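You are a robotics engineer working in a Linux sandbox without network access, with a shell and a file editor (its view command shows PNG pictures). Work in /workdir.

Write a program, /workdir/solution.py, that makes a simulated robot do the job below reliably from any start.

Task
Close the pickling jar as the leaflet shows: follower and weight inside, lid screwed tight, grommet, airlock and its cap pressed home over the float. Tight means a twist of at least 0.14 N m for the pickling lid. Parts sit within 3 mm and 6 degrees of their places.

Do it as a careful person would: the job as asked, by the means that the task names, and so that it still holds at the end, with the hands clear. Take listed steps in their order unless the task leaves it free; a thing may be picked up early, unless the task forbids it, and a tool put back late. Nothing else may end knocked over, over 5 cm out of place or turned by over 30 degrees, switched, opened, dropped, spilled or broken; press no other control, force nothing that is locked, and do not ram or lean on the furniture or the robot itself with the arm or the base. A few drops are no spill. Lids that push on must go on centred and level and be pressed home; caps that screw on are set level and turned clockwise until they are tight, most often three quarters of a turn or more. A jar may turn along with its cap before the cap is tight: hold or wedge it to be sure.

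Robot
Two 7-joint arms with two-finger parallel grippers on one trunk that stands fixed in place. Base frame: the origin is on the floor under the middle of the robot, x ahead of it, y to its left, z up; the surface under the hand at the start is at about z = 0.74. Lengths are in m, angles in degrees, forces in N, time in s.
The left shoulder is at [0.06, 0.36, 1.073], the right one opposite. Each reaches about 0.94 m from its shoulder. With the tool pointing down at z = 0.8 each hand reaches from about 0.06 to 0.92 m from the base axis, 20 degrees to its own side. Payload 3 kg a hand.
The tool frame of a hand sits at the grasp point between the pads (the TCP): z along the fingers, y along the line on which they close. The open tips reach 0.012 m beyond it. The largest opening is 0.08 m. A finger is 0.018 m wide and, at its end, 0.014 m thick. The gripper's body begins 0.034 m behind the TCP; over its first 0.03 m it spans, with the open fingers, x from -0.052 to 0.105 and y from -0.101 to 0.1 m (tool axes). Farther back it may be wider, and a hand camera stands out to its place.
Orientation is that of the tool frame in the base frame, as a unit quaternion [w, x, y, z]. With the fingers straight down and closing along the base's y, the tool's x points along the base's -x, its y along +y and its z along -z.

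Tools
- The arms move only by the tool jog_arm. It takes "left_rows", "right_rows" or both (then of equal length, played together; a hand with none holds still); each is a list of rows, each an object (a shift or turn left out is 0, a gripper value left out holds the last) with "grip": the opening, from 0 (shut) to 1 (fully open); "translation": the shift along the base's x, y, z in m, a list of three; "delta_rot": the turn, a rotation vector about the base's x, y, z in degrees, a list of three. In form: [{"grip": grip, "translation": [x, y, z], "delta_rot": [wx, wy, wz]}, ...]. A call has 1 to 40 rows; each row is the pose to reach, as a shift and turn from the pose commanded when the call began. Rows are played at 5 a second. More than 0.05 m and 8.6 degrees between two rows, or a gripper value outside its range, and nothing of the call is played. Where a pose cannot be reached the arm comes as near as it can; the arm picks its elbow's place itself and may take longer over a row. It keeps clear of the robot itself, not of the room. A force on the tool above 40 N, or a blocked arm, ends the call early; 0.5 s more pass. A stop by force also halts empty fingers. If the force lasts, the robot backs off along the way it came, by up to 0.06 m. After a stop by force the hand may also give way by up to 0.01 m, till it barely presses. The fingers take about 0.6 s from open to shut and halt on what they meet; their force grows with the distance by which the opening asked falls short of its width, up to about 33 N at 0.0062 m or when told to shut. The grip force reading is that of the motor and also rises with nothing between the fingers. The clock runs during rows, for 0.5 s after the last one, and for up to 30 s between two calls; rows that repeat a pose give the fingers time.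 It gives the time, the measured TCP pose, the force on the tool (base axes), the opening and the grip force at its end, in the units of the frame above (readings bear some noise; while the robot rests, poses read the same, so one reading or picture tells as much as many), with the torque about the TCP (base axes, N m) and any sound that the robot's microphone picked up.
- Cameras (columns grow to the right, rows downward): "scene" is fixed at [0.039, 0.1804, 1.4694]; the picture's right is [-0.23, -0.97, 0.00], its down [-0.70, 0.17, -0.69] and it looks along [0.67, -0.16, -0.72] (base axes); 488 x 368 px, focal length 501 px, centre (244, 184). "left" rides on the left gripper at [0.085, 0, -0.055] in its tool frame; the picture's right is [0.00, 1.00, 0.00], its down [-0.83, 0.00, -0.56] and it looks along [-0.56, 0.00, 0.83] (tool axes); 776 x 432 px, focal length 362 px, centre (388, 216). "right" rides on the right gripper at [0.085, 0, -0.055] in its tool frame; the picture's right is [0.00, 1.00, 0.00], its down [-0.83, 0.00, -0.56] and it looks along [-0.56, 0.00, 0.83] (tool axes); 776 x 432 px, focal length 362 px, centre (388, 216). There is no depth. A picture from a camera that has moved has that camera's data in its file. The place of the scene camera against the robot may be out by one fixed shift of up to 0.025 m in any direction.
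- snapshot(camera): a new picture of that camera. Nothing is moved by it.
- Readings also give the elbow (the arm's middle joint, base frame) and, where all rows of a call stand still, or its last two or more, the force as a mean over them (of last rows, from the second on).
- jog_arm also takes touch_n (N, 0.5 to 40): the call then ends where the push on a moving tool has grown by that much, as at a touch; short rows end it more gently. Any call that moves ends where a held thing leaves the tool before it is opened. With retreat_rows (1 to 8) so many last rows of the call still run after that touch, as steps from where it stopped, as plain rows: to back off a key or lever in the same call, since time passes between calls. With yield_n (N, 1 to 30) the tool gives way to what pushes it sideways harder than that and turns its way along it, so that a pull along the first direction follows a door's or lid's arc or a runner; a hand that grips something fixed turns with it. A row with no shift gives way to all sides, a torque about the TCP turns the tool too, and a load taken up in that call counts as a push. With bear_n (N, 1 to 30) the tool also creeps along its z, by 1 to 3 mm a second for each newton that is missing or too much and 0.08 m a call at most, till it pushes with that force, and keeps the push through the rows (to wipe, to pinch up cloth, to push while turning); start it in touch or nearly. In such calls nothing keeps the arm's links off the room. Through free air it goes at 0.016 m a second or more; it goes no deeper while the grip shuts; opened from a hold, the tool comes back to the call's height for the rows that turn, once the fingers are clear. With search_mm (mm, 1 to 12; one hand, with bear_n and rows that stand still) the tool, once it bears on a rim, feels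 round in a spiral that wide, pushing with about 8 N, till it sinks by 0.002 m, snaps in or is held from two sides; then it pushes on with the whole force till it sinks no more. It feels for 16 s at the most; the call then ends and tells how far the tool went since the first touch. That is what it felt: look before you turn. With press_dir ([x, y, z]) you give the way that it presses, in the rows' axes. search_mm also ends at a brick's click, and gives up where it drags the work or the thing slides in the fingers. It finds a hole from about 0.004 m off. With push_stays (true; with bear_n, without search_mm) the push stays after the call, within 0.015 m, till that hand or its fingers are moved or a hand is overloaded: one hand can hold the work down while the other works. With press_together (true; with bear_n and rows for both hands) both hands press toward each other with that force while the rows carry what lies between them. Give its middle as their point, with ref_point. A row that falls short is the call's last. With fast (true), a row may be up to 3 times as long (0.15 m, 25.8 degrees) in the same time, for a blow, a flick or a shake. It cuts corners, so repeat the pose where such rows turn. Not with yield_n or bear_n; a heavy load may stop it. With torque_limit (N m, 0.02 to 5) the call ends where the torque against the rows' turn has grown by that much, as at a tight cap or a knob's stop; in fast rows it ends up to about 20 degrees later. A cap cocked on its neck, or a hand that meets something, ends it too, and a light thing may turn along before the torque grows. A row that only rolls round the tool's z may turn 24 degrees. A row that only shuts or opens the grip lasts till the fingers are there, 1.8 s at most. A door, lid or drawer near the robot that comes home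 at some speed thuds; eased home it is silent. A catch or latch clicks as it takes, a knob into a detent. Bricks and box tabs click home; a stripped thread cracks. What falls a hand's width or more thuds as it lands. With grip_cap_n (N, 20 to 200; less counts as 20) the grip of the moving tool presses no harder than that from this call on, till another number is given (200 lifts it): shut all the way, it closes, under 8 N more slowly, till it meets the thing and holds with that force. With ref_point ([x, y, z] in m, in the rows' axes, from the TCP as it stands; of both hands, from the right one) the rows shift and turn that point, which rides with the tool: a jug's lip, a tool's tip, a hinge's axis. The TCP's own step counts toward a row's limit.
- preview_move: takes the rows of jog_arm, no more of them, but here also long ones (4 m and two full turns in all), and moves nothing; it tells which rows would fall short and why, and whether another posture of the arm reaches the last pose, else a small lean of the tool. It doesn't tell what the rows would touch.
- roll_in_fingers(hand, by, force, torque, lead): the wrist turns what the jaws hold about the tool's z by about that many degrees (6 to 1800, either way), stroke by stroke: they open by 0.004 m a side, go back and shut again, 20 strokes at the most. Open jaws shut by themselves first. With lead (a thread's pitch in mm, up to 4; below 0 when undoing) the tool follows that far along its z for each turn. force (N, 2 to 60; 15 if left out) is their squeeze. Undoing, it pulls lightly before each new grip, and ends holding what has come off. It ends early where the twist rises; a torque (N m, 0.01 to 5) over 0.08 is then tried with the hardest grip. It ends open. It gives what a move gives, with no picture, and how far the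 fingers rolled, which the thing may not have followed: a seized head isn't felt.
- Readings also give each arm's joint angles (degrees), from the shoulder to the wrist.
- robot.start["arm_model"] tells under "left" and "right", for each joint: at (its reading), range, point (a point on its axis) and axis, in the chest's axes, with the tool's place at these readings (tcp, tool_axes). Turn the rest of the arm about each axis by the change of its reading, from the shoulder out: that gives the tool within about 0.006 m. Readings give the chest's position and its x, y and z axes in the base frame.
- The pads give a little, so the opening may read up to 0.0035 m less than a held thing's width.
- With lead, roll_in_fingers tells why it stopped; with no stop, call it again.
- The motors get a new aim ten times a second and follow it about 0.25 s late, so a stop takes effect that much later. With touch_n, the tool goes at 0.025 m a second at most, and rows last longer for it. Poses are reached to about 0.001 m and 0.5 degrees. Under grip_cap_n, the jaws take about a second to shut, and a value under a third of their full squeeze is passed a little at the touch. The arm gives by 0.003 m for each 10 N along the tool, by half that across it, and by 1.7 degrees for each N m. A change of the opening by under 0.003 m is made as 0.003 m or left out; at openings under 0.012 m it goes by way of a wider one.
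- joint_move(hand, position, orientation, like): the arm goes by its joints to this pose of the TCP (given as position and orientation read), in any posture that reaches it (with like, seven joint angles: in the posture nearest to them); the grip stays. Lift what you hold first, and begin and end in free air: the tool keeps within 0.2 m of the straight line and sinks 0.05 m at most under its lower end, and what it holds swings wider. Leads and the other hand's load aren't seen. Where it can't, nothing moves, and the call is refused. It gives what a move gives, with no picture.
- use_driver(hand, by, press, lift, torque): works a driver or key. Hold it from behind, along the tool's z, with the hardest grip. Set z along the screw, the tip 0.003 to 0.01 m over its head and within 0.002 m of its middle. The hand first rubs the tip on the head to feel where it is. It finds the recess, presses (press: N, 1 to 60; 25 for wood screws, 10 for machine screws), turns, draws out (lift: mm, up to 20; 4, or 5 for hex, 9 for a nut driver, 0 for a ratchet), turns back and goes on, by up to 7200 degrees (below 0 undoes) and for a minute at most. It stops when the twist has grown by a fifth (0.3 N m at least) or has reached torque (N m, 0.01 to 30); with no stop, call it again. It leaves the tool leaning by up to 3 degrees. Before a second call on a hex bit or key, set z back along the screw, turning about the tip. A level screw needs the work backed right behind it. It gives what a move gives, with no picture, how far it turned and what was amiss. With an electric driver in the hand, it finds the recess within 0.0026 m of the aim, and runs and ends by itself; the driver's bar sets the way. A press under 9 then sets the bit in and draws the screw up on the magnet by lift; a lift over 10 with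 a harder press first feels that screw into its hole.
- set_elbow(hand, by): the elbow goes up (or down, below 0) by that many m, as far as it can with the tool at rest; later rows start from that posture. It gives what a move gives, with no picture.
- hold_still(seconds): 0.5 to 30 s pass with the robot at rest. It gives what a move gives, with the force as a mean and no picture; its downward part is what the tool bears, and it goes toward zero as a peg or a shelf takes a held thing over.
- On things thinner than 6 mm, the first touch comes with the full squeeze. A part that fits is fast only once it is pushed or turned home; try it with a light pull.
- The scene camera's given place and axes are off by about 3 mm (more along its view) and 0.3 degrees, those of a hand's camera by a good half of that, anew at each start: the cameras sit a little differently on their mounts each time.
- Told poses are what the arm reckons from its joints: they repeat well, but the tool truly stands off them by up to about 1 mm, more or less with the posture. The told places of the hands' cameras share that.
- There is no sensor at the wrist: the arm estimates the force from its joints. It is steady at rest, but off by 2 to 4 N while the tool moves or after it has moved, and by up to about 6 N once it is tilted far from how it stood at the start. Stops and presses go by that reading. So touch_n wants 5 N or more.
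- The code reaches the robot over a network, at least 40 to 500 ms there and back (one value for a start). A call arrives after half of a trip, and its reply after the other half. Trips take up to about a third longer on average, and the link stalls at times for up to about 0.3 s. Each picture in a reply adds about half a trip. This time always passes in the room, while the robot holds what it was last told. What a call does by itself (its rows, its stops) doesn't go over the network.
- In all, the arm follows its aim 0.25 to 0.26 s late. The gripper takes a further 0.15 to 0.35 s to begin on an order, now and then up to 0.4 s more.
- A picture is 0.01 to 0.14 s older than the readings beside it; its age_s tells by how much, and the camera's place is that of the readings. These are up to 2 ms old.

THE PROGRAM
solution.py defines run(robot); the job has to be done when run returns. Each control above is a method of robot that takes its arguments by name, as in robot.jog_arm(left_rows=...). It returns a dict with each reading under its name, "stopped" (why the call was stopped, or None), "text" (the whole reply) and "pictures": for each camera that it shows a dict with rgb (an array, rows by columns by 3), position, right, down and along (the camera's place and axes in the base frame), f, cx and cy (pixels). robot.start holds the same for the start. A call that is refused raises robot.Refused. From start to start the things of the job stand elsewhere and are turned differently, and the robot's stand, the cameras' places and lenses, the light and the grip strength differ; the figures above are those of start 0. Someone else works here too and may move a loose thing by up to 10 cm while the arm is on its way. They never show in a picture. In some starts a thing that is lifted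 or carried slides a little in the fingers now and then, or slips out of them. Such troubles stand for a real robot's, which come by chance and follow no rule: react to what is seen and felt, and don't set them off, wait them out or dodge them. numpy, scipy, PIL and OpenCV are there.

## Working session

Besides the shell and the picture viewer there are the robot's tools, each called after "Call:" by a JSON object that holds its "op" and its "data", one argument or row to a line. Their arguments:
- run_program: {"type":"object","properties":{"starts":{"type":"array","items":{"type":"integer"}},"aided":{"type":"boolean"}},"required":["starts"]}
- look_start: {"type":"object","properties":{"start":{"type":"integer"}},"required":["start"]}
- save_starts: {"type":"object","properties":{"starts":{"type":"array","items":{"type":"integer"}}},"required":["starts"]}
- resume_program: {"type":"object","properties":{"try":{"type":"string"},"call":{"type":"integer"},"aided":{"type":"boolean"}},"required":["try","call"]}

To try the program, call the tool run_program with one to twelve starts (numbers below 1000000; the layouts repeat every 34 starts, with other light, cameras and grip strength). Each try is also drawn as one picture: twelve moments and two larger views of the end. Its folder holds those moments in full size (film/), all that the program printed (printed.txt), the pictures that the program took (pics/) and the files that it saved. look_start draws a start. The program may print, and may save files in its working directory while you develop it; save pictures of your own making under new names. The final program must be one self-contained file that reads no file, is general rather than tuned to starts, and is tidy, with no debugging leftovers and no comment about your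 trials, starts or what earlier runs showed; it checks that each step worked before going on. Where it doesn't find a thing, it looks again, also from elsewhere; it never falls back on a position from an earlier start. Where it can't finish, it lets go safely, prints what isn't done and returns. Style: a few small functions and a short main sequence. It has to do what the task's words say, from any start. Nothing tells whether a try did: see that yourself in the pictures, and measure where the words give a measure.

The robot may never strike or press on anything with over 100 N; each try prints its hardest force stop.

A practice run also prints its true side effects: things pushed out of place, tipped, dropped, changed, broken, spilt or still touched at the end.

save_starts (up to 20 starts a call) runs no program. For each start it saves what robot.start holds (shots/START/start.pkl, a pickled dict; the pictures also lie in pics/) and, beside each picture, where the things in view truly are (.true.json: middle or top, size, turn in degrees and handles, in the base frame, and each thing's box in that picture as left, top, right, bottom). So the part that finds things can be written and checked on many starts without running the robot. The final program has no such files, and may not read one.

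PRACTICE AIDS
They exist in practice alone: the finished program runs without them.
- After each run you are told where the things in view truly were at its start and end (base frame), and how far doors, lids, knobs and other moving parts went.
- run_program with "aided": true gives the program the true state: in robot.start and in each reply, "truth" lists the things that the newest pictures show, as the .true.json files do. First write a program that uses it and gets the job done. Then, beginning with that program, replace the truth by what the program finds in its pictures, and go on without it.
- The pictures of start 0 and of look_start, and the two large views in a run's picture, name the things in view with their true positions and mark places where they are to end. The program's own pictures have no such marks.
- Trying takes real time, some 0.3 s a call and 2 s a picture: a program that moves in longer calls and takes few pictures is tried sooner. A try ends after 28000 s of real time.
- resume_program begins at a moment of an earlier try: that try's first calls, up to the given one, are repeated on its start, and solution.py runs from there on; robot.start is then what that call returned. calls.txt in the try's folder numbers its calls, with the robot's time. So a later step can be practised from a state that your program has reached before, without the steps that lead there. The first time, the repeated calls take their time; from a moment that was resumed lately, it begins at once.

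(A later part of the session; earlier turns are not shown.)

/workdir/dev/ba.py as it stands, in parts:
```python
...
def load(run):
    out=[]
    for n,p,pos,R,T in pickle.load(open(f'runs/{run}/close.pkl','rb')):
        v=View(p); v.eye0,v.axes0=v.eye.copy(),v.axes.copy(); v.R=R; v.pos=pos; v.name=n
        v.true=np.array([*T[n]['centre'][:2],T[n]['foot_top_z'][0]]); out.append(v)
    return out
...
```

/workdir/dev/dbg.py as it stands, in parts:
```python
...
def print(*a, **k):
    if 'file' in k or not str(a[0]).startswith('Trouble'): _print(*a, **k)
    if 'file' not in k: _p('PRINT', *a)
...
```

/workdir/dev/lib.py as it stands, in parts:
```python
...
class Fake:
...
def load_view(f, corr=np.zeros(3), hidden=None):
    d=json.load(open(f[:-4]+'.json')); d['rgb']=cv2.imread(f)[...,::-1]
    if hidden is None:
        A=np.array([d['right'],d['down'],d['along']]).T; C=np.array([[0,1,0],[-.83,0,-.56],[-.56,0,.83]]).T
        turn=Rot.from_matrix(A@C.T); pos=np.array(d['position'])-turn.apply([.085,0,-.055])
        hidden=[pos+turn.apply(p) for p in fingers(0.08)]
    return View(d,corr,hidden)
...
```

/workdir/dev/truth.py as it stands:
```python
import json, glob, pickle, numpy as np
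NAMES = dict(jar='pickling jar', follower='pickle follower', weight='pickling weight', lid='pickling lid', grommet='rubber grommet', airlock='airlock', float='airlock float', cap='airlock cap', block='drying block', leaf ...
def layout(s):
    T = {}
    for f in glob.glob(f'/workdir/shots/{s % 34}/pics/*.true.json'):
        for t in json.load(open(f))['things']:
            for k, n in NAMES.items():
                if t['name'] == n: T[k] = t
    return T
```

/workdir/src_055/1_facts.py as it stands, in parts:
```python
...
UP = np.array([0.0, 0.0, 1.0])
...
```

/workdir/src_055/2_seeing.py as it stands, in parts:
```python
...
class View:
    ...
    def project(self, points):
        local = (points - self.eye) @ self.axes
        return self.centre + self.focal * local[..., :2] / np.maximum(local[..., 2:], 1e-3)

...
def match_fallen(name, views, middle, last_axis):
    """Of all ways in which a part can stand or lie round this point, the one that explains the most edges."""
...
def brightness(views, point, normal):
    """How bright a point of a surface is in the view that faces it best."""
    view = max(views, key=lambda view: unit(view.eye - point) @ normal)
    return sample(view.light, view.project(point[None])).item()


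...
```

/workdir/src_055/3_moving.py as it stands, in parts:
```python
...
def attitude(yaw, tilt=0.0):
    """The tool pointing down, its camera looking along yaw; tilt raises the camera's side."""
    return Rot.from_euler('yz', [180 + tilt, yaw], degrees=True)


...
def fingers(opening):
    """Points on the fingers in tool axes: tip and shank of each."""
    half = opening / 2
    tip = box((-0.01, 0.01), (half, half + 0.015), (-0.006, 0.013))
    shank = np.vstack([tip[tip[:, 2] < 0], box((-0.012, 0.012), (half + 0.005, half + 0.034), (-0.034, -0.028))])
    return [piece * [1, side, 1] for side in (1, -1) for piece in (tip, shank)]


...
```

Call:
{"op": "run_program", "data": {
  "starts": [207,212,214,216,217,220,224,228,229,232,233,237]
}}

```text
start 207: the program ran to its end; ended at 978 s after 499 calls; force stops 0; side effects: none; picture: runs/055_start207/film.png
truly, at the start (base frame, m): pickling jar middle [0.641, 0.03, 0.81], turned -138.0 degrees; pickle follower middle [0.494, 0.02, 0.755], turned -140.0 degrees; pickling weight middle [0.361, 0.055, 0.749], turned -77.0 degrees; airlock float middle [0.644, -0.061, 0.755], turned -52.0 degrees; pickling lid middle [0.842, 0.063, 0.751], turned -98.0 degrees; rubber grommet middle [0.699, 0.119, 0.749], turned 172.0 degrees; airlock middle [0.437, -0.088, 0.777], turned -176.0 degrees; airlock cap middle [0.344, -0.016, 0.746], turned 33.0 degrees; pickling jar leaflet middle [0.627, -0.297, 0.873], turned -175.0 degrees; drying block middle [0.437, -0.088, 0.75], turned -176.0 degrees
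truly, at the end (base frame, m): pickling jar middle [0.662, 0.023, 0.81], turned 156.0 degrees; pickle follower middle [0.661, 0.023, 0.863], turned 12.0 degrees; pickling weight middle [0.662, 0.023, 0.861], turned 173.0 degrees; airlock float middle [0.662, 0.023, 0.929], turned 134.0 degrees; pickling lid middle [0.662, 0.023, 0.878], turned -136.0 degrees; rubber grommet middle [0.662, 0.023, 0.89], turned -155.0 degrees; airlock middle [0.662, 0.023, 0.916], turned 114.0 degrees; airlock cap middle [0.662, 0.023, 0.946], turned -37.0 degrees
The jar is closed.

start 212: the program ran to its end; ended at 864 s after 444 calls; force stops 0; side effects: none; picture: runs/055_start212/film.png
truly, at the start (base frame, m): pickling jar middle [0.826, -0.104, 0.81], turned -105.0 degrees; pickle follower middle [0.857, 0.088, 0.755], turned 171.0 degrees; pickling weight middle [0.504, 0.096, 0.749], turned 47.0 degrees; airlock float middle [0.638, 0.066, 0.755], turned 128.0 degrees; pickling lid middle [0.708, 0.017, 0.751], turned 109.0 degrees; rubber grommet middle [0.496, -0.147, 0.749], turned 24.0 degrees; airlock middle [0.581, -0.136, 0.777], turned -165.0 degrees; airlock cap middle [0.447, -0.054, 0.746], turned -24.0 degrees; pickling jar leaflet middle [0.678, -0.318, 0.873], turned -171.0 degrees; drying block middle [0.581, -0.136, 0.75], turned -165.0 degrees
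truly, at the end (base frame, m): pickling jar middle [0.788, -0.082, 0.81], turned -140.0 degrees; pickle follower middle [0.788, -0.083, 0.863], turned -99.0 degrees; airlock float middle [0.788, -0.082, 0.929], turned -157.0 degrees; pickling lid middle [0.788, -0.082, 0.878], turned 28.0 degrees; rubber grommet middle [0.788, -0.082, 0.89], turned 86.0 degrees; airlock middle [0.788, -0.082, 0.916], turned -81.0 degrees; airlock cap middle [0.788, -0.082, 0.946], turned 74.0 degrees
The jar is closed.

start 214: the program ran to its end; ended at 1060 s after 533 calls; force stops 0; side effects: none; picture: runs/055_start214/film.png
truly, at the start (base frame, m): pickling jar middle [0.78, -0.111, 0.81], turned -99.0 degrees; pickle follower middle [0.839, 0.078, 0.755], turned -164.0 degrees; pickling weight middle [0.634, -0.152, 0.749], turned 164.0 degrees; airlock float middle [0.501, -0.187, 0.755], turned -167.0 degrees; pickling lid middle [0.702, 0.071, 0.751], turned 31.0 degrees; rubber grommet middle [0.491, -0.022, 0.749], turned 59.0 degrees; airlock middle [0.548, -0.112, 0.777], turned 147.0 degrees; airlock cap middle [0.678, -0.074, 0.746], turned -16.0 degrees; pickling jar leaflet middle [0.725, -0.374, 0.873], turned 178.0 degrees; drying block middle [0.548, -0.112, 0.75], turned 147.0 degrees
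truly, at the end (base frame, m): pickling jar middle [0.779, -0.096, 0.81], turned -171.0 degrees; pickle follower middle [0.779, -0.097, 0.863], turned -87.0 degrees; pickling weight middle [0.779, -0.097, 0.861], turned -179.0 degrees; pickling lid middle [0.779, -0.096, 0.878], turned -147.0 degrees; rubber grommet middle [0.779, -0.096, 0.89], turned 88.0 degrees; airlock middle [0.779, -0.096, 0.916], turned -131.0 degrees; airlock cap middle [0.779, -0.096, 0.946], turned 149.0 degrees
Trouble with the follower: the follower is not where it was
The jar is closed.

start 216: the program ran to its end; ended at 13841 s after 5179 calls; force stops 0; side effects: none; picture: runs/055_start216/film.png
truly, at the start (base frame, m): pickling jar middle [0.576, 0.038, 0.81], turned -23.0 degrees; pickle follower middle [0.794, 0.122, 0.755], turned 36.0 degrees; pickling weight middle [0.696, 0.145, 0.749], turned -87.0 degrees; airlock float middle [0.394, 0.039, 0.755], turned -43.0 degrees; pickling lid middle [0.735, -0.082, 0.751], turned -18.0 degrees; rubber grommet middle [0.406, -0.111, 0.749], turned -19.0 degrees; airlock middle [0.407, -0.043, 0.777], turned -169.0 degrees; airlock cap middle [0.522, 0.193, 0.746], turned 36.0 degrees; pickling jar leaflet middle [0.649, -0.271, 0.873], turned -171.0 degrees; drying block middle [0.407, -0.043, 0.75], turned -169.0 degrees
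truly, at the end (base frame, m): pickling jar middle [0.579, 0.061, 0.81], turned -93.0 degrees; pickle follower middle [0.578, 0.061, 0.863], turned -135.0 degrees; pickling weight middle [0.578, 0.061, 0.861], turned 91.0 degrees; airlock float middle [0.791, -0.08, 0.75], turned 36.0 degrees; pickling lid middle [0.579, 0.061, 0.878], turned 160.0 degrees; rubber grommet middle [0.579, 0.061, 0.89], turned 158.0 degrees; airlock middle [0.579, 0.061, 0.916], turned -82.0 degrees; airlock cap middle [0.522, 0.193, 0.746], turned 36.0 degrees
Trouble with the follower: the follower is not where it was
Trouble with the float: the float slipped out of the fingers
Trouble with the float: the float does not stay upright
Trouble with the float: the float does not stay upright
Trouble with the float: the float does not stay upright
Trouble with the float: the float does not stay upright
Trouble with the float: the float does not stay upright
Trouble with the float: the float does not stay upright
Trouble with the float: the float does not stay upright
Trouble with the float: the float does not stay upright
Trouble with the float: the float slipped out of the fingers
Not done: float, cap

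start 217: the program ran to its end; ended at 1239 s after 547 calls; force stops 0; side effects: none; picture: runs/055_start217/film.png
truly, at the start (base frame, m): pickling jar middle [0.691, -0.145, 0.81], turned -97.0 degrees; pickle follower middle [0.868, -0.045, 0.755], turned 84.0 degrees; pickling weight middle [0.791, -0.147, 0.749], turned 123.0 degrees; airlock float middle [0.767, -0.246, 0.755], turned -153.0 degrees; pickling lid middle [0.536, -0.059, 0.751], turned 26.0 degrees; rubber grommet middle [0.718, -0.03, 0.749], turned -92.0 degrees; airlock middle [0.551, -0.175, 0.777], turned 158.0 degrees; airlock cap middle [0.498, 0.044, 0.746], turned -30.0 degrees; drying block middle [0.551, -0.175, 0.75], turned 158.0 degrees; pickling jar leaflet middle [0.747, -0.422, 0.873], turned -167.0 degrees
truly, at the end (base frame, m): pickling jar middle [0.703, -0.216, 0.81], turned -147.0 degrees; pickle follower middle [0.702, -0.215, 0.863], turned -1.0 degrees; pickling weight middle [0.701, -0.216, 0.861], turned 169.0 degrees; airlock float middle [0.703, -0.217, 0.929], turned 145.0 degrees; pickling lid middle [0.703, -0.216, 0.878], turned -167.0 degrees; rubber grommet middle [0.703, -0.216, 0.89], turned -44.0 degrees; airlock middle [0.703, -0.216, 0.916], turned -123.0 degrees; airlock cap middle [0.703, -0.216, 0.946], turned 31.0 degrees
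Trouble with the lid: the lid slipped out of the fingers
The jar is closed.

start 220: the program ran to its end; ended at 887 s after 464 calls; force stops 0; side effects: none; picture: runs/055_start220/film.png
truly, at the start (base frame, m): pickling jar middle [0.537, -0.066, 0.81], turned 31.0 degrees; pickle follower middle [0.783, -0.148, 0.755], turned -56.0 degrees; pickling weight middle [0.765, 0.055, 0.749], turned -43.0 degrees; airlock float middle [0.379, 0.02, 0.755], turned -48.0 degrees; pickling lid middle [0.597, 0.121, 0.751], turned -23.0 degrees; rubber grommet middle [0.63, -0.129, 0.749], turned -71.0 degrees; airlock middle [0.377, -0.102, 0.777], turned 165.0 degrees; airlock cap middle [0.318, 0.005, 0.746], turned -129.0 degrees; pickling jar leaflet middle [0.514, -0.325, 0.873], turned -172.0 degrees; drying block middle [0.377, -0.102, 0.75], turned 165.0 degrees
truly, at the end (base frame, m): pickling jar middle [0.545, -0.069, 0.81], turned 3.0 degrees; pickle follower middle [0.546, -0.069, 0.863], turned 20.0 degrees; pickling weight middle [0.545, -0.068, 0.861], turned 180.0 degrees; airlock float middle [0.546, -0.071, 0.929], turned 32.0 degrees; pickling lid middle [0.545, -0.069, 0.878], turned 22.0 degrees; rubber grommet middle [0.545, -0.069, 0.89], turned -62.0 degrees; airlock middle [0.545, -0.069, 0.916], turned -112.0 degrees; airlock cap middle [0.545, -0.069, 0.946], turned -65.0 degrees
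Trouble with the grommet: the grommet slipped out of the fingers
The jar is closed.

start 224: the program ran to its end; ended at 1148 s after 516 calls; force stops 0; side effects: none; picture: runs/055_start224/film.png
truly, at the start (base frame, m): pickling jar middle [0.628, 0.055, 0.81], turned 70.0 degrees; pickle follower middle [0.532, 0.19, 0.755], turned -88.0 degrees; pickling weight middle [0.865, 0.048, 0.749], turned -87.0 degrees; airlock float middle [0.544, -0.033, 0.755], turned -136.0 degrees; pickling lid middle [0.765, 0.025, 0.751], turned -145.0 degrees; rubber grommet middle [0.461, 0.204, 0.749], turned -21.0 degrees; airlock middle [0.489, 0.065, 0.777], turned 151.0 degrees; airlock cap middle [0.4, 0.044, 0.746], turned -128.0 degrees; pickling jar leaflet middle [0.603, -0.27, 0.873], turned 178.0 degrees; drying block middle [0.489, 0.065, 0.75], turned 151.0 degrees
truly, at the end (base frame, m): pickling jar middle [0.591, 0.058, 0.81], turned 54.0 degrees; pickle follower middle [0.591, 0.058, 0.863], turned -172.0 degrees; pickling weight middle [0.591, 0.058, 0.861], turned 19.0 degrees; airlock float middle [0.591, 0.058, 0.929], turned 179.0 degrees; pickling lid middle [0.591, 0.058, 0.878], turned -95.0 degrees; rubber grommet middle [0.591, 0.058, 0.89], turned -109.0 degrees; airlock middle [0.591, 0.058, 0.916], turned 75.0 degrees; airlock cap middle [0.591, 0.058, 0.946], turned 119.0 degrees
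The jar is closed.

start 228: the program ran to its end; ended at 873 s after 449 calls; force stops 0; side effects: none; picture: runs/055_start228/film.png
truly, at the start (base frame, m): pickling jar middle [0.65, -0.091, 0.81], turned 101.0 degrees; pickle follower middle [0.687, -0.183, 0.755], turned 88.0 degrees; pickling weight middle [0.771, -0.141, 0.749], turned 114.0 degrees; airlock float middle [0.773, -0.036, 0.755], turned 129.0 degrees; pickling lid middle [0.438, 0.007, 0.751], turned 146.0 degrees; rubber grommet middle [0.555, -0.114, 0.749], turned 23.0 degrees; airlock middle [0.472, -0.171, 0.777], turned -178.0 degrees; airlock cap middle [0.532, 0.007, 0.746], turned 50.0 degrees; pickling jar leaflet middle [0.672, -0.368, 0.873], turned 169.0 degrees; drying block middle [0.472, -0.171, 0.75], turned -178.0 degrees
truly, at the end (base frame, m): pickling jar middle [0.658, -0.084, 0.81], turned 71.0 degrees; pickle follower middle [0.658, -0.084, 0.863], turned 98.0 degrees; pickling weight middle [0.657, -0.084, 0.861], turned -178.0 degrees; airlock float middle [0.658, -0.084, 0.929], turned 24.0 degrees; pickling lid middle [0.658, -0.084, 0.878], turned 7.0 degrees; rubber grommet middle [0.658, -0.084, 0.89], turned 156.0 degrees; airlock middle [0.658, -0.084, 0.916], turned -110.0 degrees; airlock cap middle [0.658, -0.084, 0.946], turned -41.0 degrees
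The jar is closed.

start 229: the program ran to its end; ended at 1326 s after 643 calls; force stops 1, the hardest at 40 N; side effects: none; picture: runs/055_start229/film.png
truly, at the start (base frame, m): pickling jar middle [0.495, 0.165, 0.81], turned 79.0 degrees; pickle follower middle [0.788, -0.051, 0.755], turned 116.0 degrees; pickling weight middle [0.681, -0.051, 0.749], turned -176.0 degrees; airlock float middle [0.576, 0.109, 0.755], turned -15.0 degrees; pickling lid middle [0.786, 0.122, 0.751], turned 121.0 degrees; rubber grommet middle [0.449, 0.024, 0.749], turned 89.0 degrees; airlock middle [0.475, -0.047, 0.777], turned -177.0 degrees; airlock cap middle [0.57, -0.006, 0.746], turned 116.0 degrees; pickling jar leaflet middle [0.613, -0.235, 0.873], turned 178.0 degrees; drying block middle [0.475, -0.047, 0.75], turned -177.0 degrees
truly, at the end (base frame, m): pickling jar middle [0.516, 0.163, 0.81], turned -25.0 degrees; pickle follower middle [0.517, 0.162, 0.863], turned 135.0 degrees; pickling weight middle [0.518, 0.163, 0.861], turned -178.0 degrees; airlock float middle [0.516, 0.163, 0.929], turned 25.0 degrees; pickling lid middle [0.516, 0.163, 0.878], turned 97.0 degrees; rubber grommet middle [0.516, 0.163, 0.89], turned -2.0 degrees; airlock middle [0.516, 0.163, 0.916], turned 113.0 degrees; airlock cap middle [0.516, 0.163, 0.946], turned -158.0 degrees
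Trouble with the weight: the weight slipped out of the fingers
Trouble with the lid: the left hand did not get to its place
The jar is closed.

start 232: the program ran to its end; ended at 829 s after 437 calls; force stops 0; side effects: none; picture: runs/055_start232/film.png
truly, at the start (base frame, m): pickling jar middle [0.694, 0.032, 0.81], turned -176.0 degrees; pickle follower middle [0.812, -0.013, 0.755], turned 2.0 degrees; pickling weight middle [0.529, 0.185, 0.749], turned -37.0 degrees; airlock float middle [0.456, 0.169, 0.755], turned 1.0 degrees; pickling lid middle [0.645, 0.161, 0.751], turned 170.0 degrees; rubber grommet middle [0.602, -0.071, 0.749], turned 166.0 degrees; airlock middle [0.475, 0.044, 0.777], turned -145.0 degrees; airlock cap middle [0.493, -0.087, 0.746], turned 132.0 degrees; pickling jar leaflet middle [0.716, -0.27, 0.873], turned 177.0 degrees; drying block middle [0.475, 0.044, 0.75], turned -145.0 degrees
truly, at the end (base frame, m): pickling jar middle [0.702, 0.029, 0.81], turned 165.0 degrees; pickle follower middle [0.703, 0.028, 0.863], turned -148.0 degrees; pickling weight middle [0.703, 0.027, 0.861], turned 31.0 degrees; airlock float middle [0.702, 0.029, 0.929], turned -90.0 degrees; pickling lid middle [0.702, 0.029, 0.878], turned -111.0 degrees; rubber grommet middle [0.702, 0.029, 0.89], turned 131.0 degrees; airlock middle [0.702, 0.029, 0.916], turned 140.0 degrees; airlock cap middle [0.702, 0.029, 0.946], turned 60.0 degrees
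The jar is closed.

start 233: the program ran to its end; ended at 1249 s after 410 calls; force stops 0; side effects: none; picture: runs/055_start233/film.png
truly, at the start (base frame, m): pickling jar middle [0.697, -0.116, 0.81], turned 16.0 degrees; pickle follower middle [0.846, -0.026, 0.755], turned 112.0 degrees; pickling weight middle [0.633, -0.006, 0.749], turned -172.0 degrees; airlock float middle [0.691, -0.235, 0.755], turned -178.0 degrees; pickling lid middle [0.744, 0.039, 0.751], turned 34.0 degrees; rubber grommet middle [0.791, -0.164, 0.749], turned -97.0 degrees; airlock middle [0.52, -0.04, 0.777], turned 169.0 degrees; airlock cap middle [0.59, 0.081, 0.746], turned 60.0 degrees; pickling jar leaflet middle [0.644, -0.38, 0.873], turned -175.0 degrees; drying block middle [0.52, -0.04, 0.75], turned 169.0 degrees
truly, at the end (base frame, m): pickling jar middle [0.697, -0.116, 0.81], turned 16.0 degrees; pickle follower middle [0.899, 0.029, 0.755], turned 112.0 degrees; pickling weight middle [0.633, -0.006, 0.749], turned -172.0 degrees; airlock float middle [0.691, -0.235, 0.755], turned -178.0 degrees; pickling lid middle [0.722, 0.025, 0.751], turned 96.0 degrees; rubber grommet middle [0.791, -0.164, 0.749], turned -97.0 degrees; airlock middle [0.52, -0.04, 0.777], turned 169.0 degrees; airlock cap middle [0.59, 0.081, 0.746], turned 60.0 degrees
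Trouble with the follower: the left hand did not get to its place
Trouble with the follower: the left hand did not get to its place
Trouble with the follower: the left hand did not get to its place
Trouble with the follower: the follower is not where it was
Trouble with the follower: no hand can get at the follower
Trouble with the follower: no hand can get at the follower
Trouble with the follower: no hand can get at the follower
Trouble with the follower: no hand can get at the follower
Trouble with the follower: no hand can get at the follower
Trouble with the follower: no hand can get at the follower
Not done: follower, weight, lid, grommet, airlock, float, cap

start 237: the program ran to its end; ended at 962 s after 467 calls; force stops 0; side effects: none; picture: runs/055_start237/film.png
truly, at the start (base frame, m): pickling jar middle [0.674, -0.008, 0.81], turned 49.0 degrees; pickle follower middle [0.613, 0.132, 0.755], turned -29.0 degrees; pickling weight middle [0.809, -0.036, 0.749], turned 35.0 degrees; airlock float middle [0.471, 0.138, 0.755], turned -55.0 degrees; pickling lid middle [0.52, 0.072, 0.751], turned -170.0 degrees; rubber grommet middle [0.756, -0.113, 0.749], turned -58.0 degrees; airlock middle [0.43, -0.081, 0.777], turned -151.0 degrees; airlock cap middle [0.342, -0.086, 0.746], turned 13.0 degrees; pickling jar leaflet middle [0.607, -0.258, 0.873], turned -179.0 degrees; drying block middle [0.43, -0.081, 0.75], turned -151.0 degrees
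truly, at the end (base frame, m): pickling jar middle [0.685, -0.014, 0.81], turned 17.0 degrees; pickle follower middle [0.685, -0.015, 0.863], turned 6.0 degrees; pickling weight middle [0.685, -0.016, 0.861], turned -127.0 degrees; airlock float middle [0.685, -0.015, 0.929], turned 14.0 degrees; pickling lid middle [0.685, -0.014, 0.878], turned -112.0 degrees; rubber grommet middle [0.685, -0.014, 0.89], turned 114.0 degrees; airlock middle [0.685, -0.014, 0.916], turned -69.0 degrees; airlock cap middle [0.685, -0.014, 0.946], turned 104.0 degrees
The jar is closed.
```

```bash
cd /workdir; ls runs/055_start216 runs/055_start233; head -c 1500 runs/055_start233/calls.txt; wc -l runs/055_start216/calls.txt; ls runs/055_start216/pics | wc -l; ls runs/055_start216/pics | tail -3
```

```text
runs/055_start216:
calls.txt
film
film.png
pics
printed.txt
solution.py

runs/055_start233:
calls.txt
film
film.png
pics
printed.txt
solution.py
1 1.1 s jog_arm
2 2.9 s jog_arm
3 5.4 s joint_move
4 6.7 s jog_arm
5 8.6 s joint_move
6 9.9 s hold_still
7 10.2 s snapshot
8 13.3 s joint_move
9 14.6 s hold_still
10 14.9 s snapshot
11 17.6 s joint_move
12 18.9 s hold_still
13 19.2 s snapshot
14 21.8 s joint_move
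15 23.2 s hold_still
16 23.5 s snapshot
17 35.8 s joint_move
18 39.5 s joint_move
19 41.3 s jog_arm
20 45.5 s jog_arm
21 46.9 s hold_still
22 47.2 s snapshot
23 51.7 s jog_arm
24 53.0 s hold_still
25 53.4 s snapshot
26 57.9 s jog_arm
27 59.2 s hold_still
28 59.5 s snapshot
29 64.1 s jog_arm
30 65.4 s hold_still
31 65.8 s snapshot
32 97.3 s jog_arm
33 98.8 s jog_arm
34 103.5 s joint_move
35 108.6 s joint_move
36 111.2 s jog_arm
37 120.2 s jog_arm
38 121.6 s hold_still
39 121.9 s snapshot
40 124.7 s jog_arm
41 125.9 s jog_arm
42 127.0 s jog_arm
43 128.0 s jog_arm
44 130.2 s jog_arm
45 131.4 s jog_arm
46 134.1 s jog_arm
47 136.2 s jog_arm
48 141.1 s jog_arm
49 142.2 s jog_arm
50 145.7 s jog_arm
51 147.0 s hold_still
52 147.4 s snapshot
53 151.0 s joint_move
54 152.3 s hold_still
55 152.7 s snapshot
56 155.4 s joint_move
57 156.7 s hold_still
58 157.0 s snapshot
59 159.8 s joint_move
60 161.2 s hold_still
61 161.5 s snapshot
62 173.4 s joint_move
63 175.8 s jog_arm
64 185.4 s jog_arm
65 186.7 s hold_still
66 187.0 s snapshot
67 189.9 s jog_arm
68 191.2 s jog_arm
69 192.2 s jog_arm
70 193.2 s jog_arm
71 194.7 s jog_arm
72 196.1 s jog_arm
73 197.9 s jog_arm
74 200.5 s jog_arm
75 202.5 s jog_arm
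76 204.1 s jog_arm
77 210.0 5179 runs/055_start216/calls.txt
1386
985_right.png
992_right.json
992_right.png
```

View /workdir/runs/055_start216/film.png

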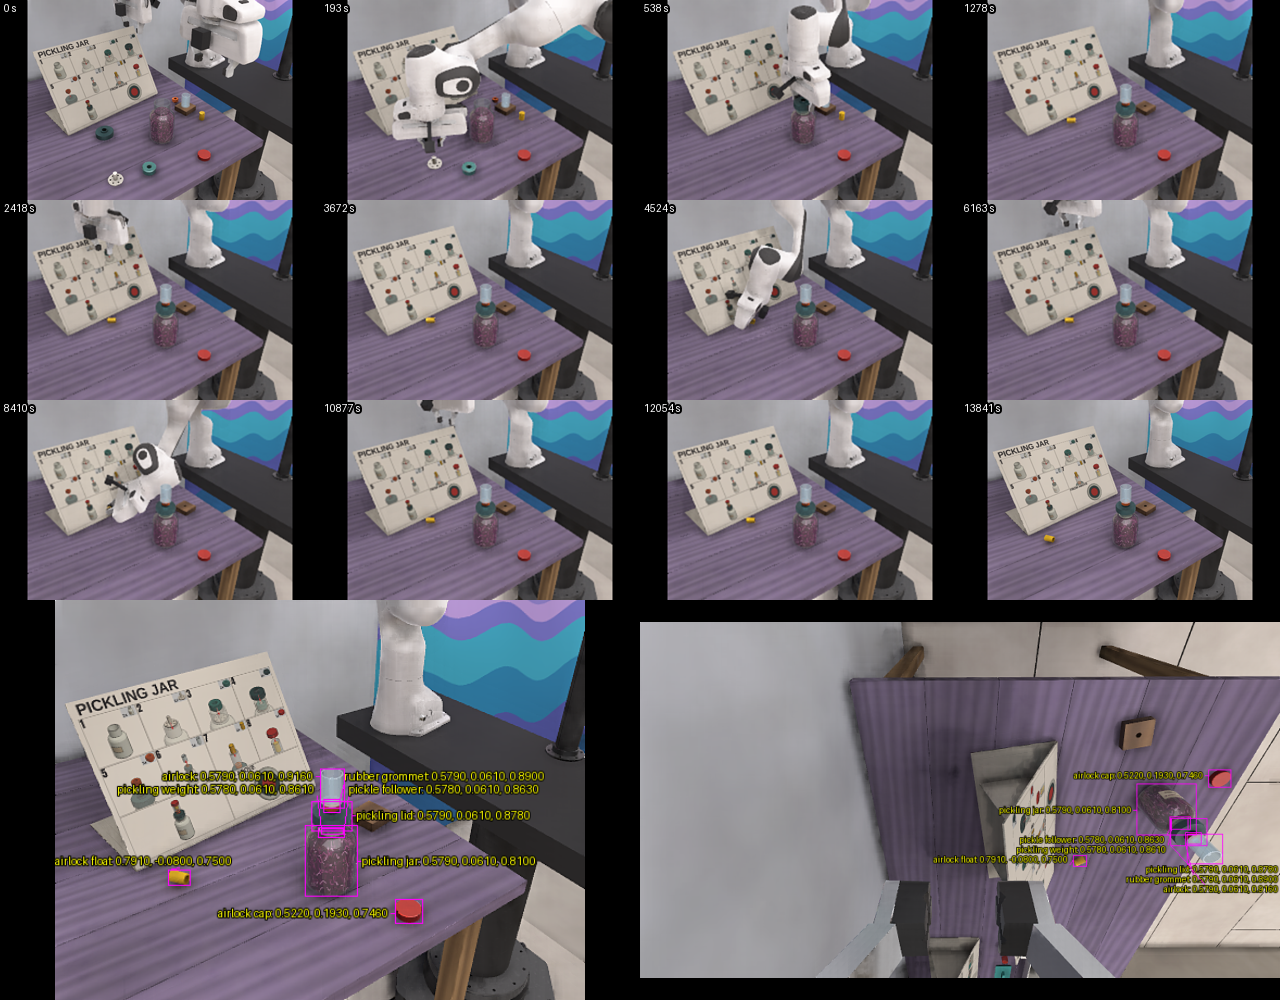

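View /workdir/runs/055_start233/film.png

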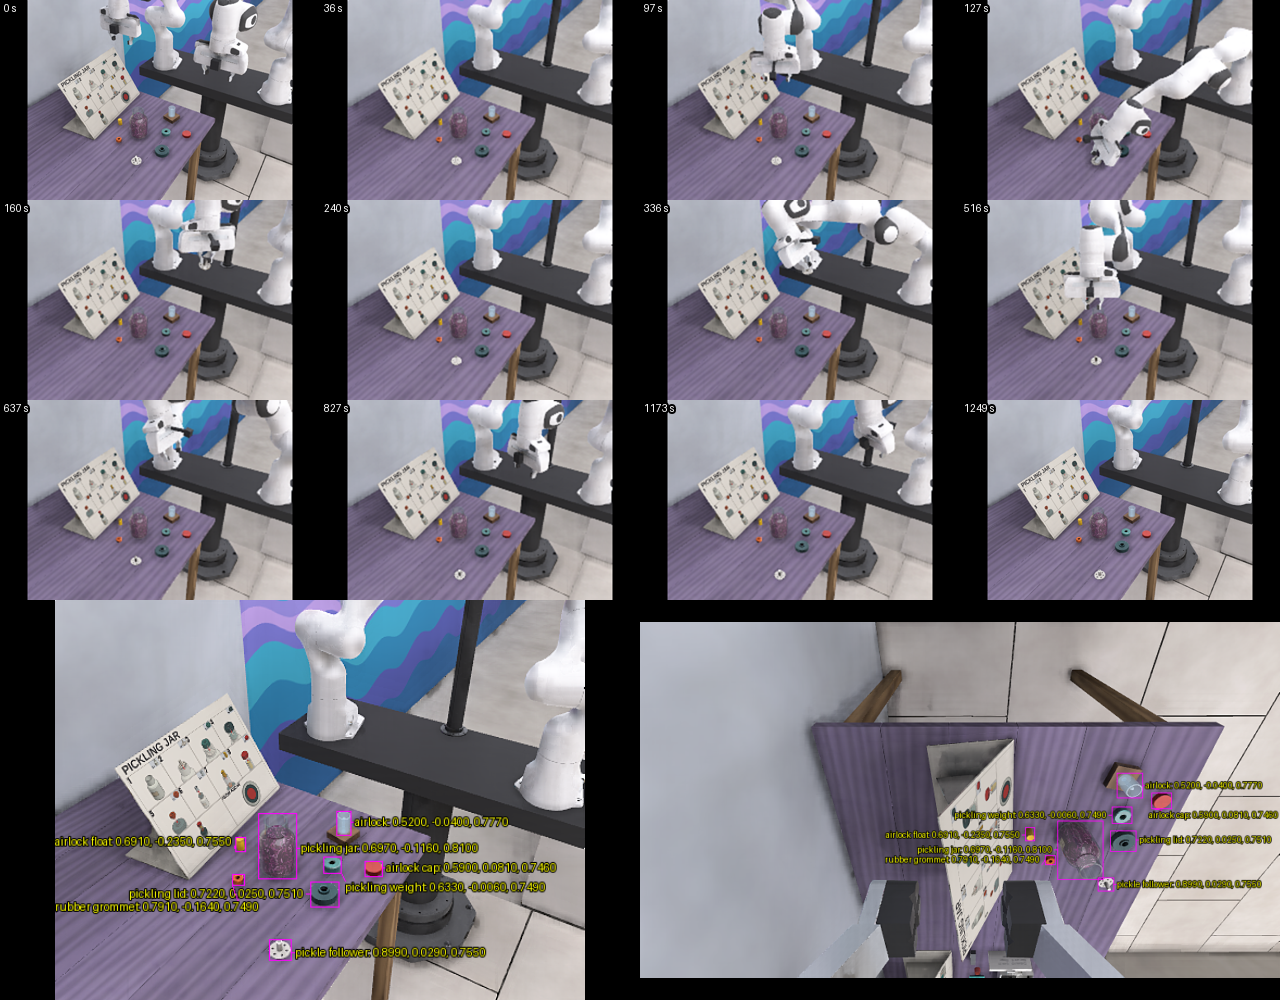

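```bash
cd /workdir/dev && cat > poses.py <<'E'
from lib import *
def pics(run):
    out=[]
    for f in sorted(glob.glob(run+'/pics/*.png'),key=lambda f:int(f.split('/')[-1].split('_')[0])):
        if f.split('/')[-1].startswith('000') or 'scene' in f: continue
        d=json.load(open(f[:-4]+'.json'))
        A=np.array([d['right'],d['down'],d['along']]).T; C=np.array([[0,1,0],[-.83,0,-.56],[-.56,0,.83]]).T
        turn=Rot.from_matrix(A@C.T); pos=np.array(d['position'])-turn.apply([.085,0,-.055]); x,y,_=turn.as_matrix().T
        out.append((f,pos,np.degrees(np.arctan2(-y[0],y[1])),np.degrees(np.arcsin(x[2]))))
    return out
if __name__=='__main__':
    for f,pos,yaw,tilt in pics(sys.argv[1])[int(sys.argv[2]):int(sys.argv[3])]: print(f.split('/')[-1],pos.round(3),round(yaw),round(tilt))
E
python3 poses.py ../runs/055_start216 48 105; echo; python3 poses.py ../runs/055_start233 0 52
```

```text
427_right.png [0.563 0.081 1.   ] 129 0
444_right.png [0.598 0.078 1.   ] 39 0
447_right.png [0.562 0.082 1.   ] 129 0
454_right.png [0.393 0.04  0.823] 77 0
470_left.png [0.4  0.02 1.2 ] -15 10
473_left.png [0.42 0.04 1.2 ] -90 22
476_left.png [0.64 0.02 1.17] -90 22
479_left.png [0.62 0.15 1.17] -140 15
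485_left.png [ 0.399 -0.132  0.842] 115 0
492_left.png [ 0.399 -0.131  0.842] -148 0
499_left.png [ 0.4   -0.131  0.841] -52 0
507_left.png [ 0.4   -0.131  0.842] 43 0
526_right.png [ 0.688 -0.116  0.802] 148 54
540_left.png [0.4   0.02  1.201] -15 10
544_left.png [0.42 0.04 1.2 ] -90 22
547_left.png [0.64  0.02  1.171] -90 22
550_left.png [0.62 0.15 1.17] -140 15
556_right.png [ 0.684 -0.125  0.831] -78 0
564_right.png [ 0.684 -0.125  0.852] 18 0
571_right.png [ 0.683 -0.124  0.852] 114 0
578_right.png [ 0.683 -0.124  0.852] -150 0
596_right.png [ 0.685 -0.131  0.806] 147 58
610_left.png [0.4   0.019 1.201] -15 10
614_left.png [0.42  0.039 1.2  ] -90 22
617_left.png [0.64 0.02 1.17] -90 22
620_left.png [0.62 0.15 1.17] -140 15
626_right.png [ 0.684 -0.131  0.836] -79 0
633_right.png [ 0.684 -0.131  0.856] 17 0
641_right.png [ 0.684 -0.13   0.857] 113 -1
648_right.png [ 0.684 -0.131  0.856] -151 -1
666_right.png [ 0.683 -0.13   0.804] 147 57
680_left.png [0.4  0.02 1.2 ] -15 10
683_left.png [0.42  0.039 1.2  ] -90 22
686_left.png [0.64 0.02 1.17] -90 22
689_left.png [0.62  0.149 1.17 ] -140 15
695_right.png [ 0.684 -0.131  0.836] -79 0
703_right.png [ 0.684 -0.13   0.857] 17 0
710_right.png [ 0.685 -0.13   0.857] 113 0
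717_right.png [ 0.684 -0.131  0.857] -151 0
735_right.png [ 0.683 -0.13   0.805] 147 58
749_left.png [0.4  0.02 1.2 ] -15 10
752_left.png [0.42 0.04 1.2 ] -90 22
755_left.png [0.64 0.02 1.17] -90 22
758_left.png [0.619 0.15  1.17 ] -140 15
765_right.png [ 0.681 -0.13   0.837] -79 0
772_right.png [ 0.681 -0.13   0.857] 18 0
779_right.png [ 0.681 -0.13   0.857] 113 0
786_right.png [ 0.681 -0.131  0.857] -151 0
804_right.png [ 0.683 -0.13   0.804] 147 57
818_left.png [0.4  0.02 1.2 ] -15 10
821_left.png [0.42  0.039 1.2  ] -90 22
824_left.png [0.64 0.02 1.17] -90 22
827_left.png [0.62  0.149 1.17 ] -140 15
833_right.png [ 0.684 -0.134  0.837] -79 0
841_right.png [ 0.684 -0.134  0.877] 17 0
848_right.png [ 0.684 -0.134  0.857] 113 -1
855_right.png [ 0.684 -0.134  0.877] -151 0

008_left.png [0.4   0.019 1.2  ] -15 10
012_left.png [0.42 0.04 1.2 ] -90 22
016_left.png [0.64  0.02  1.171] -90 22
019_left.png [0.62  0.149 1.17 ] -140 15
028_right.png [ 0.702 -0.138  0.946] -78 0
032_right.png [ 0.721 -0.106  0.945] 18 0
036_right.png [ 0.686 -0.093  0.946] 114 0
040_right.png [ 0.676 -0.129  0.946] -151 0
052_left.png [ 0.841 -0.024  0.823] 145 38
070_left.png [0.4  0.02 1.2 ] -15 10
074_left.png [0.42 0.04 1.2 ] -90 22
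077_left.png [0.64 0.02 1.17] -90 22
081_left.png [0.62 0.15 1.17] -140 15
088_left.png [ 0.846 -0.026  0.812] 144 38
103_left.png [0.4  0.02 1.2 ] -15 10
106_left.png [0.419 0.04  1.2  ] -90 22
109_left.png [0.64 0.02 1.17] -90 22
113_left.png [0.62  0.15  1.171] -140 15
121_right.png [ 0.842 -0.028  0.827] -148 25
131_left.png [ 0.844 -0.025  0.823] 145 38
147_left.png [0.4   0.02  1.201] -15 10
150_left.png [0.42 0.04 1.2 ] -90 22
153_left.png [0.64  0.019 1.17 ] -90 22
157_left.png [0.62 0.15 1.17] -140 15
163_left.png [ 0.847 -0.027  0.813] 145 38
177_left.png [0.4  0.02 1.2 ] -15 10
180_left.png [0.42  0.04  1.201] -90 22
183_left.png [0.64 0.02 1.17] -90 22
186_left.png [0.621 0.15  1.17 ] -140 15
190_left.png [ 0.45  -0.101  1.15 ] -110 30
193_left.png [0.7   0.149 1.12 ] -60 15
196_left.png [0.451 0.2   1.151] -30 20
203_right.png [ 0.842 -0.027  0.828] -148 25
212_left.png [ 0.844 -0.026  0.822] 145 38
228_left.png [0.4  0.02 1.2 ] -15 10
231_left.png [0.42 0.04 1.2 ] -90 22
235_left.png [0.64 0.02 1.17] -90 22
238_left.png [0.62 0.15 1.17] -140 15
244_left.png [ 0.847 -0.027  0.812] 145 38
257_left.png [0.4  0.02 1.2 ] -15 10
260_left.png [0.42 0.04 1.2 ] -90 22
264_left.png [0.64 0.02 1.17] -90 22
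267_left.png [0.62  0.15  1.171] -140 15
270_left.png [ 0.45  -0.101  1.15 ] -110 30
273_left.png [0.701 0.149 1.12 ] -60 15
276_left.png [0.45  0.199 1.15 ] -30 20
283_right.png [ 0.842 -0.028  0.828] -148 25
292_left.png [ 0.844 -0.025  0.822] 144 38
301_left.png [0.4   0.019 1.2  ] -15 10
304_left.png [0.42  0.039 1.2  ] -90 22
307_left.png [0.64  0.02  1.171] -90 22
310_left.png [0.62 0.15 1.17] -140 15
```

```bash
cd /workdir/dev && cat > fl4.py <<'E'
from poses import *
run='/workdir/runs/055_start216'
P={int(f.split('/')[-1].split('_')[0]):(f,pos,yaw,tilt) for f,pos,yaw,tilt in pics(run)}
def V(k,w=0.036):
    f,pos,yaw,tilt=P[k]; return load_view(f,hidden=[pos+attitude(yaw,tilt).apply(x) for x in fingers(w)])
rows=[]
for ks,held,mid in [((485,492,499,507),526,(0.4,-0.131,0.755)),((556,564,571,578),596,(0.684,-0.125,0.75)),((626,633,641,648),666,(0.684,-0.131,0.75)),((695,703,710,717),735,(0.684,-0.131,0.75))]:
    views=[V(k) for k in ks]; mid=np.array(mid)
    r=match_fallen('float',views,mid,UP); a=r.turn.apply(UP); top=r.foot+0.03*a
    print(ks,a.round(2),r.foot.round(4),round(r.clarity,2),round(brightness(views,top,a),2),round(brightness(views,r.foot,-a),2),flush=True)
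    row=[]
    for k,v in zip(ks+(held,),views+[V(held)]):
        c=v.project(mid if k!=held else P[k][1]).astype(int); im=cv2.imread(P[k][0])
        im=cv2.copyMakeBorder(im,120,120,120,120,cv2.BORDER_CONSTANT); h=60 if k!=held else 110
        row.append(cv2.resize(im[c[1]+120-h:c[1]+120+h,c[0]+120-h:c[0]+120+h],(220,220),interpolation=cv2.INTER_CUBIC))
    rows.append(np.hstack(row))
cv2.imwrite('/workdir/v/fl4.png',np.vstack(rows))
E
python3 fl4.py; sed -n '505,540p;575,610p' ../runs/055_start216/calls.txt | tr '\n' ';'
```

```text
(485, 492, 499, 507) [ 0.  0. -1.] [ 0.4001 -0.1307  0.7732] 1.5 -0.75 -1.13
(556, 564, 571, 578) [ 0.87 -0.5  -0.  ] [ 0.6712 -0.1165  0.7495] 0.87 -0.7 -0.98
(626, 633, 641, 648) [ 0.87 -0.5  -0.  ] [ 0.6718 -0.1228  0.7498] 0.78 -0.68 -1.13
(695, 703, 710, 717) [ 0.87 -0.5  -0.  ] [ 0.6706 -0.1234  0.7497] 0.81 -0.7 -1.04
505 1137.6 s jog_arm;506 1140.8 s joint_move;507 1142.6 s jog_arm;508 1150.5 s jog_arm;509 1151.6 s hold_still;510 1151.8 s snapshot;511 1153.9 s jog_arm;512 1156.0 s jog_arm;513 1159.9 s joint_move;514 1161.6 s jog_arm;515 1169.5 s jog_arm;516 1170.7 s hold_still;517 1170.8 s snapshot;518 1172.9 s jog_arm;519 1174.4 s jog_arm;520 1177.5 s joint_move;521 1179.3 s jog_arm;522 1187.1 s jog_arm;523 1188.2 s hold_still;524 1188.4 s snapshot;525 1209.2 s jog_arm;526 1210.6 s jog_arm;527 1213.5 s joint_move;528 1215.2 s jog_arm;529 1224.8 s jog_arm;530 1227.1 s jog_arm;531 1228.2 s jog_arm;532 1229.1 s jog_arm;533 1230.0 s jog_arm;534 1232.0 s jog_arm;535 1235.7 s jog_arm;536 1237.0 s jog_arm;537 1239.0 s joint_move;538 1241.1 s jog_arm;539 1250.8 s jog_arm;540 1252.0 s hold_still;575 1334.2 s jog_arm;576 1335.4 s hold_still;577 1335.7 s snapshot;578 1337.8 s jog_arm;579 1339.3 s jog_arm;580 1342.5 s joint_move;581 1344.2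 s jog_arm;582 1351.9 s jog_arm;583 1353.1 s hold_still;584 1353.3 s snapshot;585 1355.3 s jog_arm;586 1356.6 s jog_arm;587 1359.9 s joint_move;588 1361.5 s jog_arm;589 1369.2 s jog_arm;590 1370.5 s hold_still;591 1370.8 s snapshot;592 1390.1 s jog_arm;593 1391.6 s jog_arm;594 1394.6 s joint_move;595 1396.3 s jog_arm;596 1405.9 s jog_arm;597 1408.2 s jog_arm;598 1409.3 s jog_arm;599 1410.2 s jog_arm;600 1411.1 s jog_arm;601 1413.0 s jog_arm;602 1416.9 s jog_arm;603 1418.3 s jog_arm;604 1420.5 s joint_move;605 1422.6 s jog_arm;606 1432.4 s jog_arm;607 1433.6 s hold_still;608 1433.8 s snapshot;609 1436.5 s jog_arm;610 1437.6 s jog_arm;
```

View /workdir/v/fl4.png

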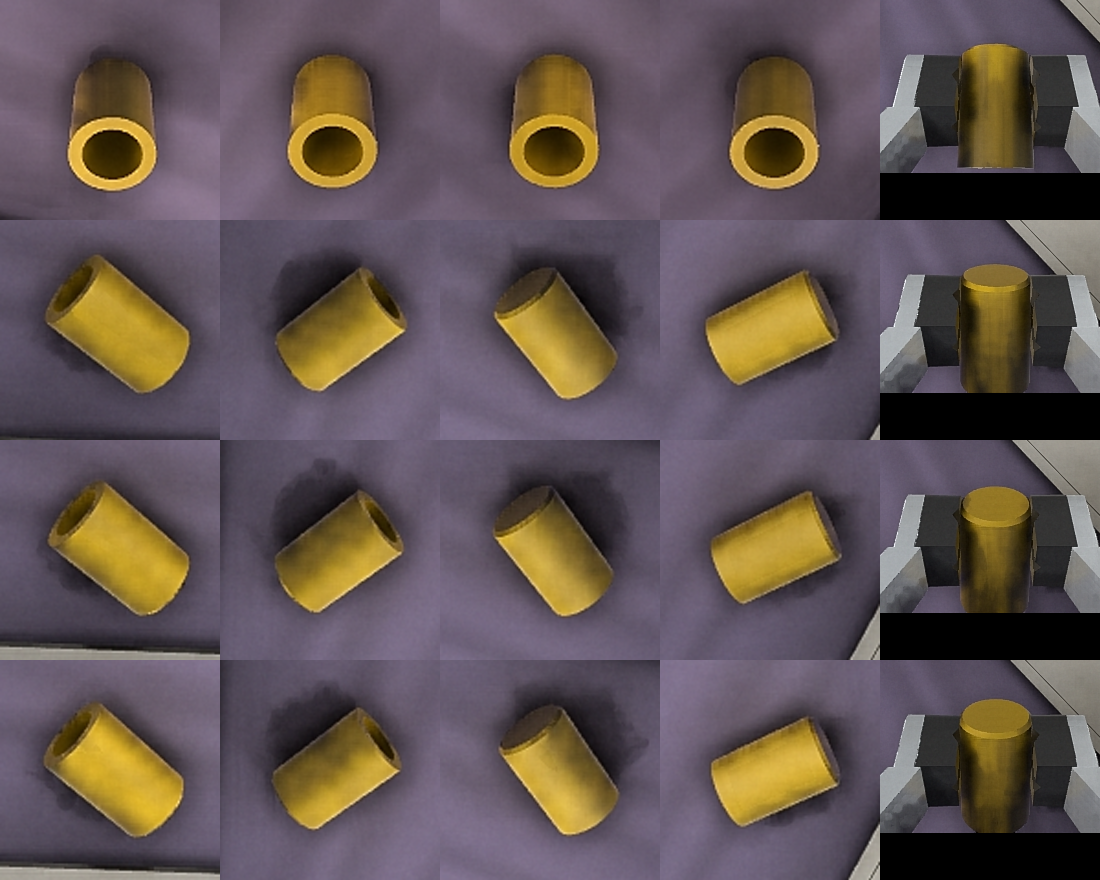

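```bash
cd /workdir/dev && cat ik.py | head -60; python3 - <<'E'
from lib import *
for n in (0,29,12):
    st=Fake(n).start
    print(n,st['chest position'],st['arm_model']['left']['range'],st['arm_model']['left']['point'][1])
E
grep -E '^>> shift' ../runs/049_start131/log.txt ../runs/04[0-3]*_start29/log.txt ../runs/038_start29/log.txt; grep -h 'did not get to its place' ../runs/0[345]*/log.txt | sort | uniq -c
```

```text
from lib import *
from scipy.optimize import least_squares
s=pickle.load(open('/workdir/shots/3/start.pkl','rb')); m=s['arm_model']['left']
at=np.array(m['at']); P=np.array(m['point']); A=np.array(m['axis']); rng=np.array(m['range']); chest=np.array(s['chest position'])
R0=Rot.from_quat(np.roll(s['left_orientation'],-1)); tcp=np.array(m['tcp'])
def fk(q):
    p=tcp.copy(); R=R0
    for i in range(6,-1,-1):
        r=Rot.from_rotvec(A[i]/np.linalg.norm(A[i])*np.radians(q[i]-at[i])); p=P[i]+r.apply(p-P[i]); R=r*R
    return p+chest,R
def ik(pos,turn,q0):
    def f(q):
        p,R=fk(q); return np.r_[(p-pos)*1000,(R*turn.inv()).as_rotvec(degrees=True),0.01*q[2],0.001*(q-q0)]
    r=least_squares(f,np.clip(q0,rng[:,0]+6,rng[:,1]-6),bounds=(rng[:,0]+5,rng[:,1]-5)); return r.x,np.abs(r.fun[:6]).max()
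if __name__=='__main__':
    arm=Arm(Fake(3),'left'); print(arm.rolls, arm.sense, arm.pan)
    for tilt in (62,-25):
      for z in (0.77,1.03):
        for rad in (0.4,0.55,0.7):
            out=[]
            for roll in (-180,-135,-90,-45,0,45,90):
                pos=arm.shoulder*[1,1,0]+[rad,0,z]
                q,e=ik(pos,attitude(roll,tilt),np.array([0,20,0,100,0,70,arm.sense*roll]))
                out.append(('ok ' if e<0.5 else 'NO ')+'%4d %4d %4d %4d'%tuple(q[[2,4,5,6]]))
            print(tilt,z,rad,' | '.join(out))
0 [0.0, -0.0001, 1.0729] [[-164.0, 164.0], [-99.0, 99.0], [-164.0, 164.0], [6.0, 174.0], [-164.0, 164.0], [-33.0, 179.0], [-209.0, 119.0]] [0.06, 0.36, 0.0]
29 [0.0, 0.0, 1.0729] [[-164.0, 164.0], [-99.0, 99.0], [-164.0, 164.0], [6.0, 174.0], [-164.0, 164.0], [-33.0, 179.0], [-209.0, 119.0]] [0.06, 0.36, 0.0]
12 [-0.0001, -0.0001, 1.073] [[-164.0, 164.0], [-99.0, 99.0], [-164.0, 164.0], [6.0, 174.0], [-164.0, 164.0], [-33.0, 179.0], [-209.0, 119.0]] [0.06, 0.36, 0.0]
../runs/049_start131/log.txt:>> shift follower gap 11 left yaw -215 tilt 38
../runs/049_start131/log.txt:>> shift lid gap 15 left yaw -25 tilt 0
../runs/043_start29/log.txt:>> shift jar gap 90 right yaw 21 tilt 0
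      6 !! TROUBLE recover the right hand did not get to its place
      1 !! TROUBLE screw the left hand did not get to its place
      5 !! TROUBLE set_down the left hand did not get to its place
      1 ==== FAILED cap the left hand did not get to its place {'name': 'airlock cap', 'centre': [0.37, -0.164, 1.023], 'size': [0.041, 0.041, 0.012], 'yaw': -68.0, 'tilt': 90, 'foot_top_z': [0.994, 1.052]}
      1 ==== FAILED lid the left hand did not get to its place {'name': 'pickling lid', 'centre': [0.76, 0.004, 0.986], 'size': [0.062, 0.062, 0.022], 'yaw': -121.0, 'tilt': 95, 'foot_top_z': [0.942, 1.031]}
      1 PRINT The right hand is not clear: the right hand did not get to its place
      1 PRINT Trouble with the follower: the left hand did not get to its place
      6 PRINT Trouble with the follower: the right hand did not get to its place
      1 PRINT Trouble with the lid: the left hand did not get to its place
```

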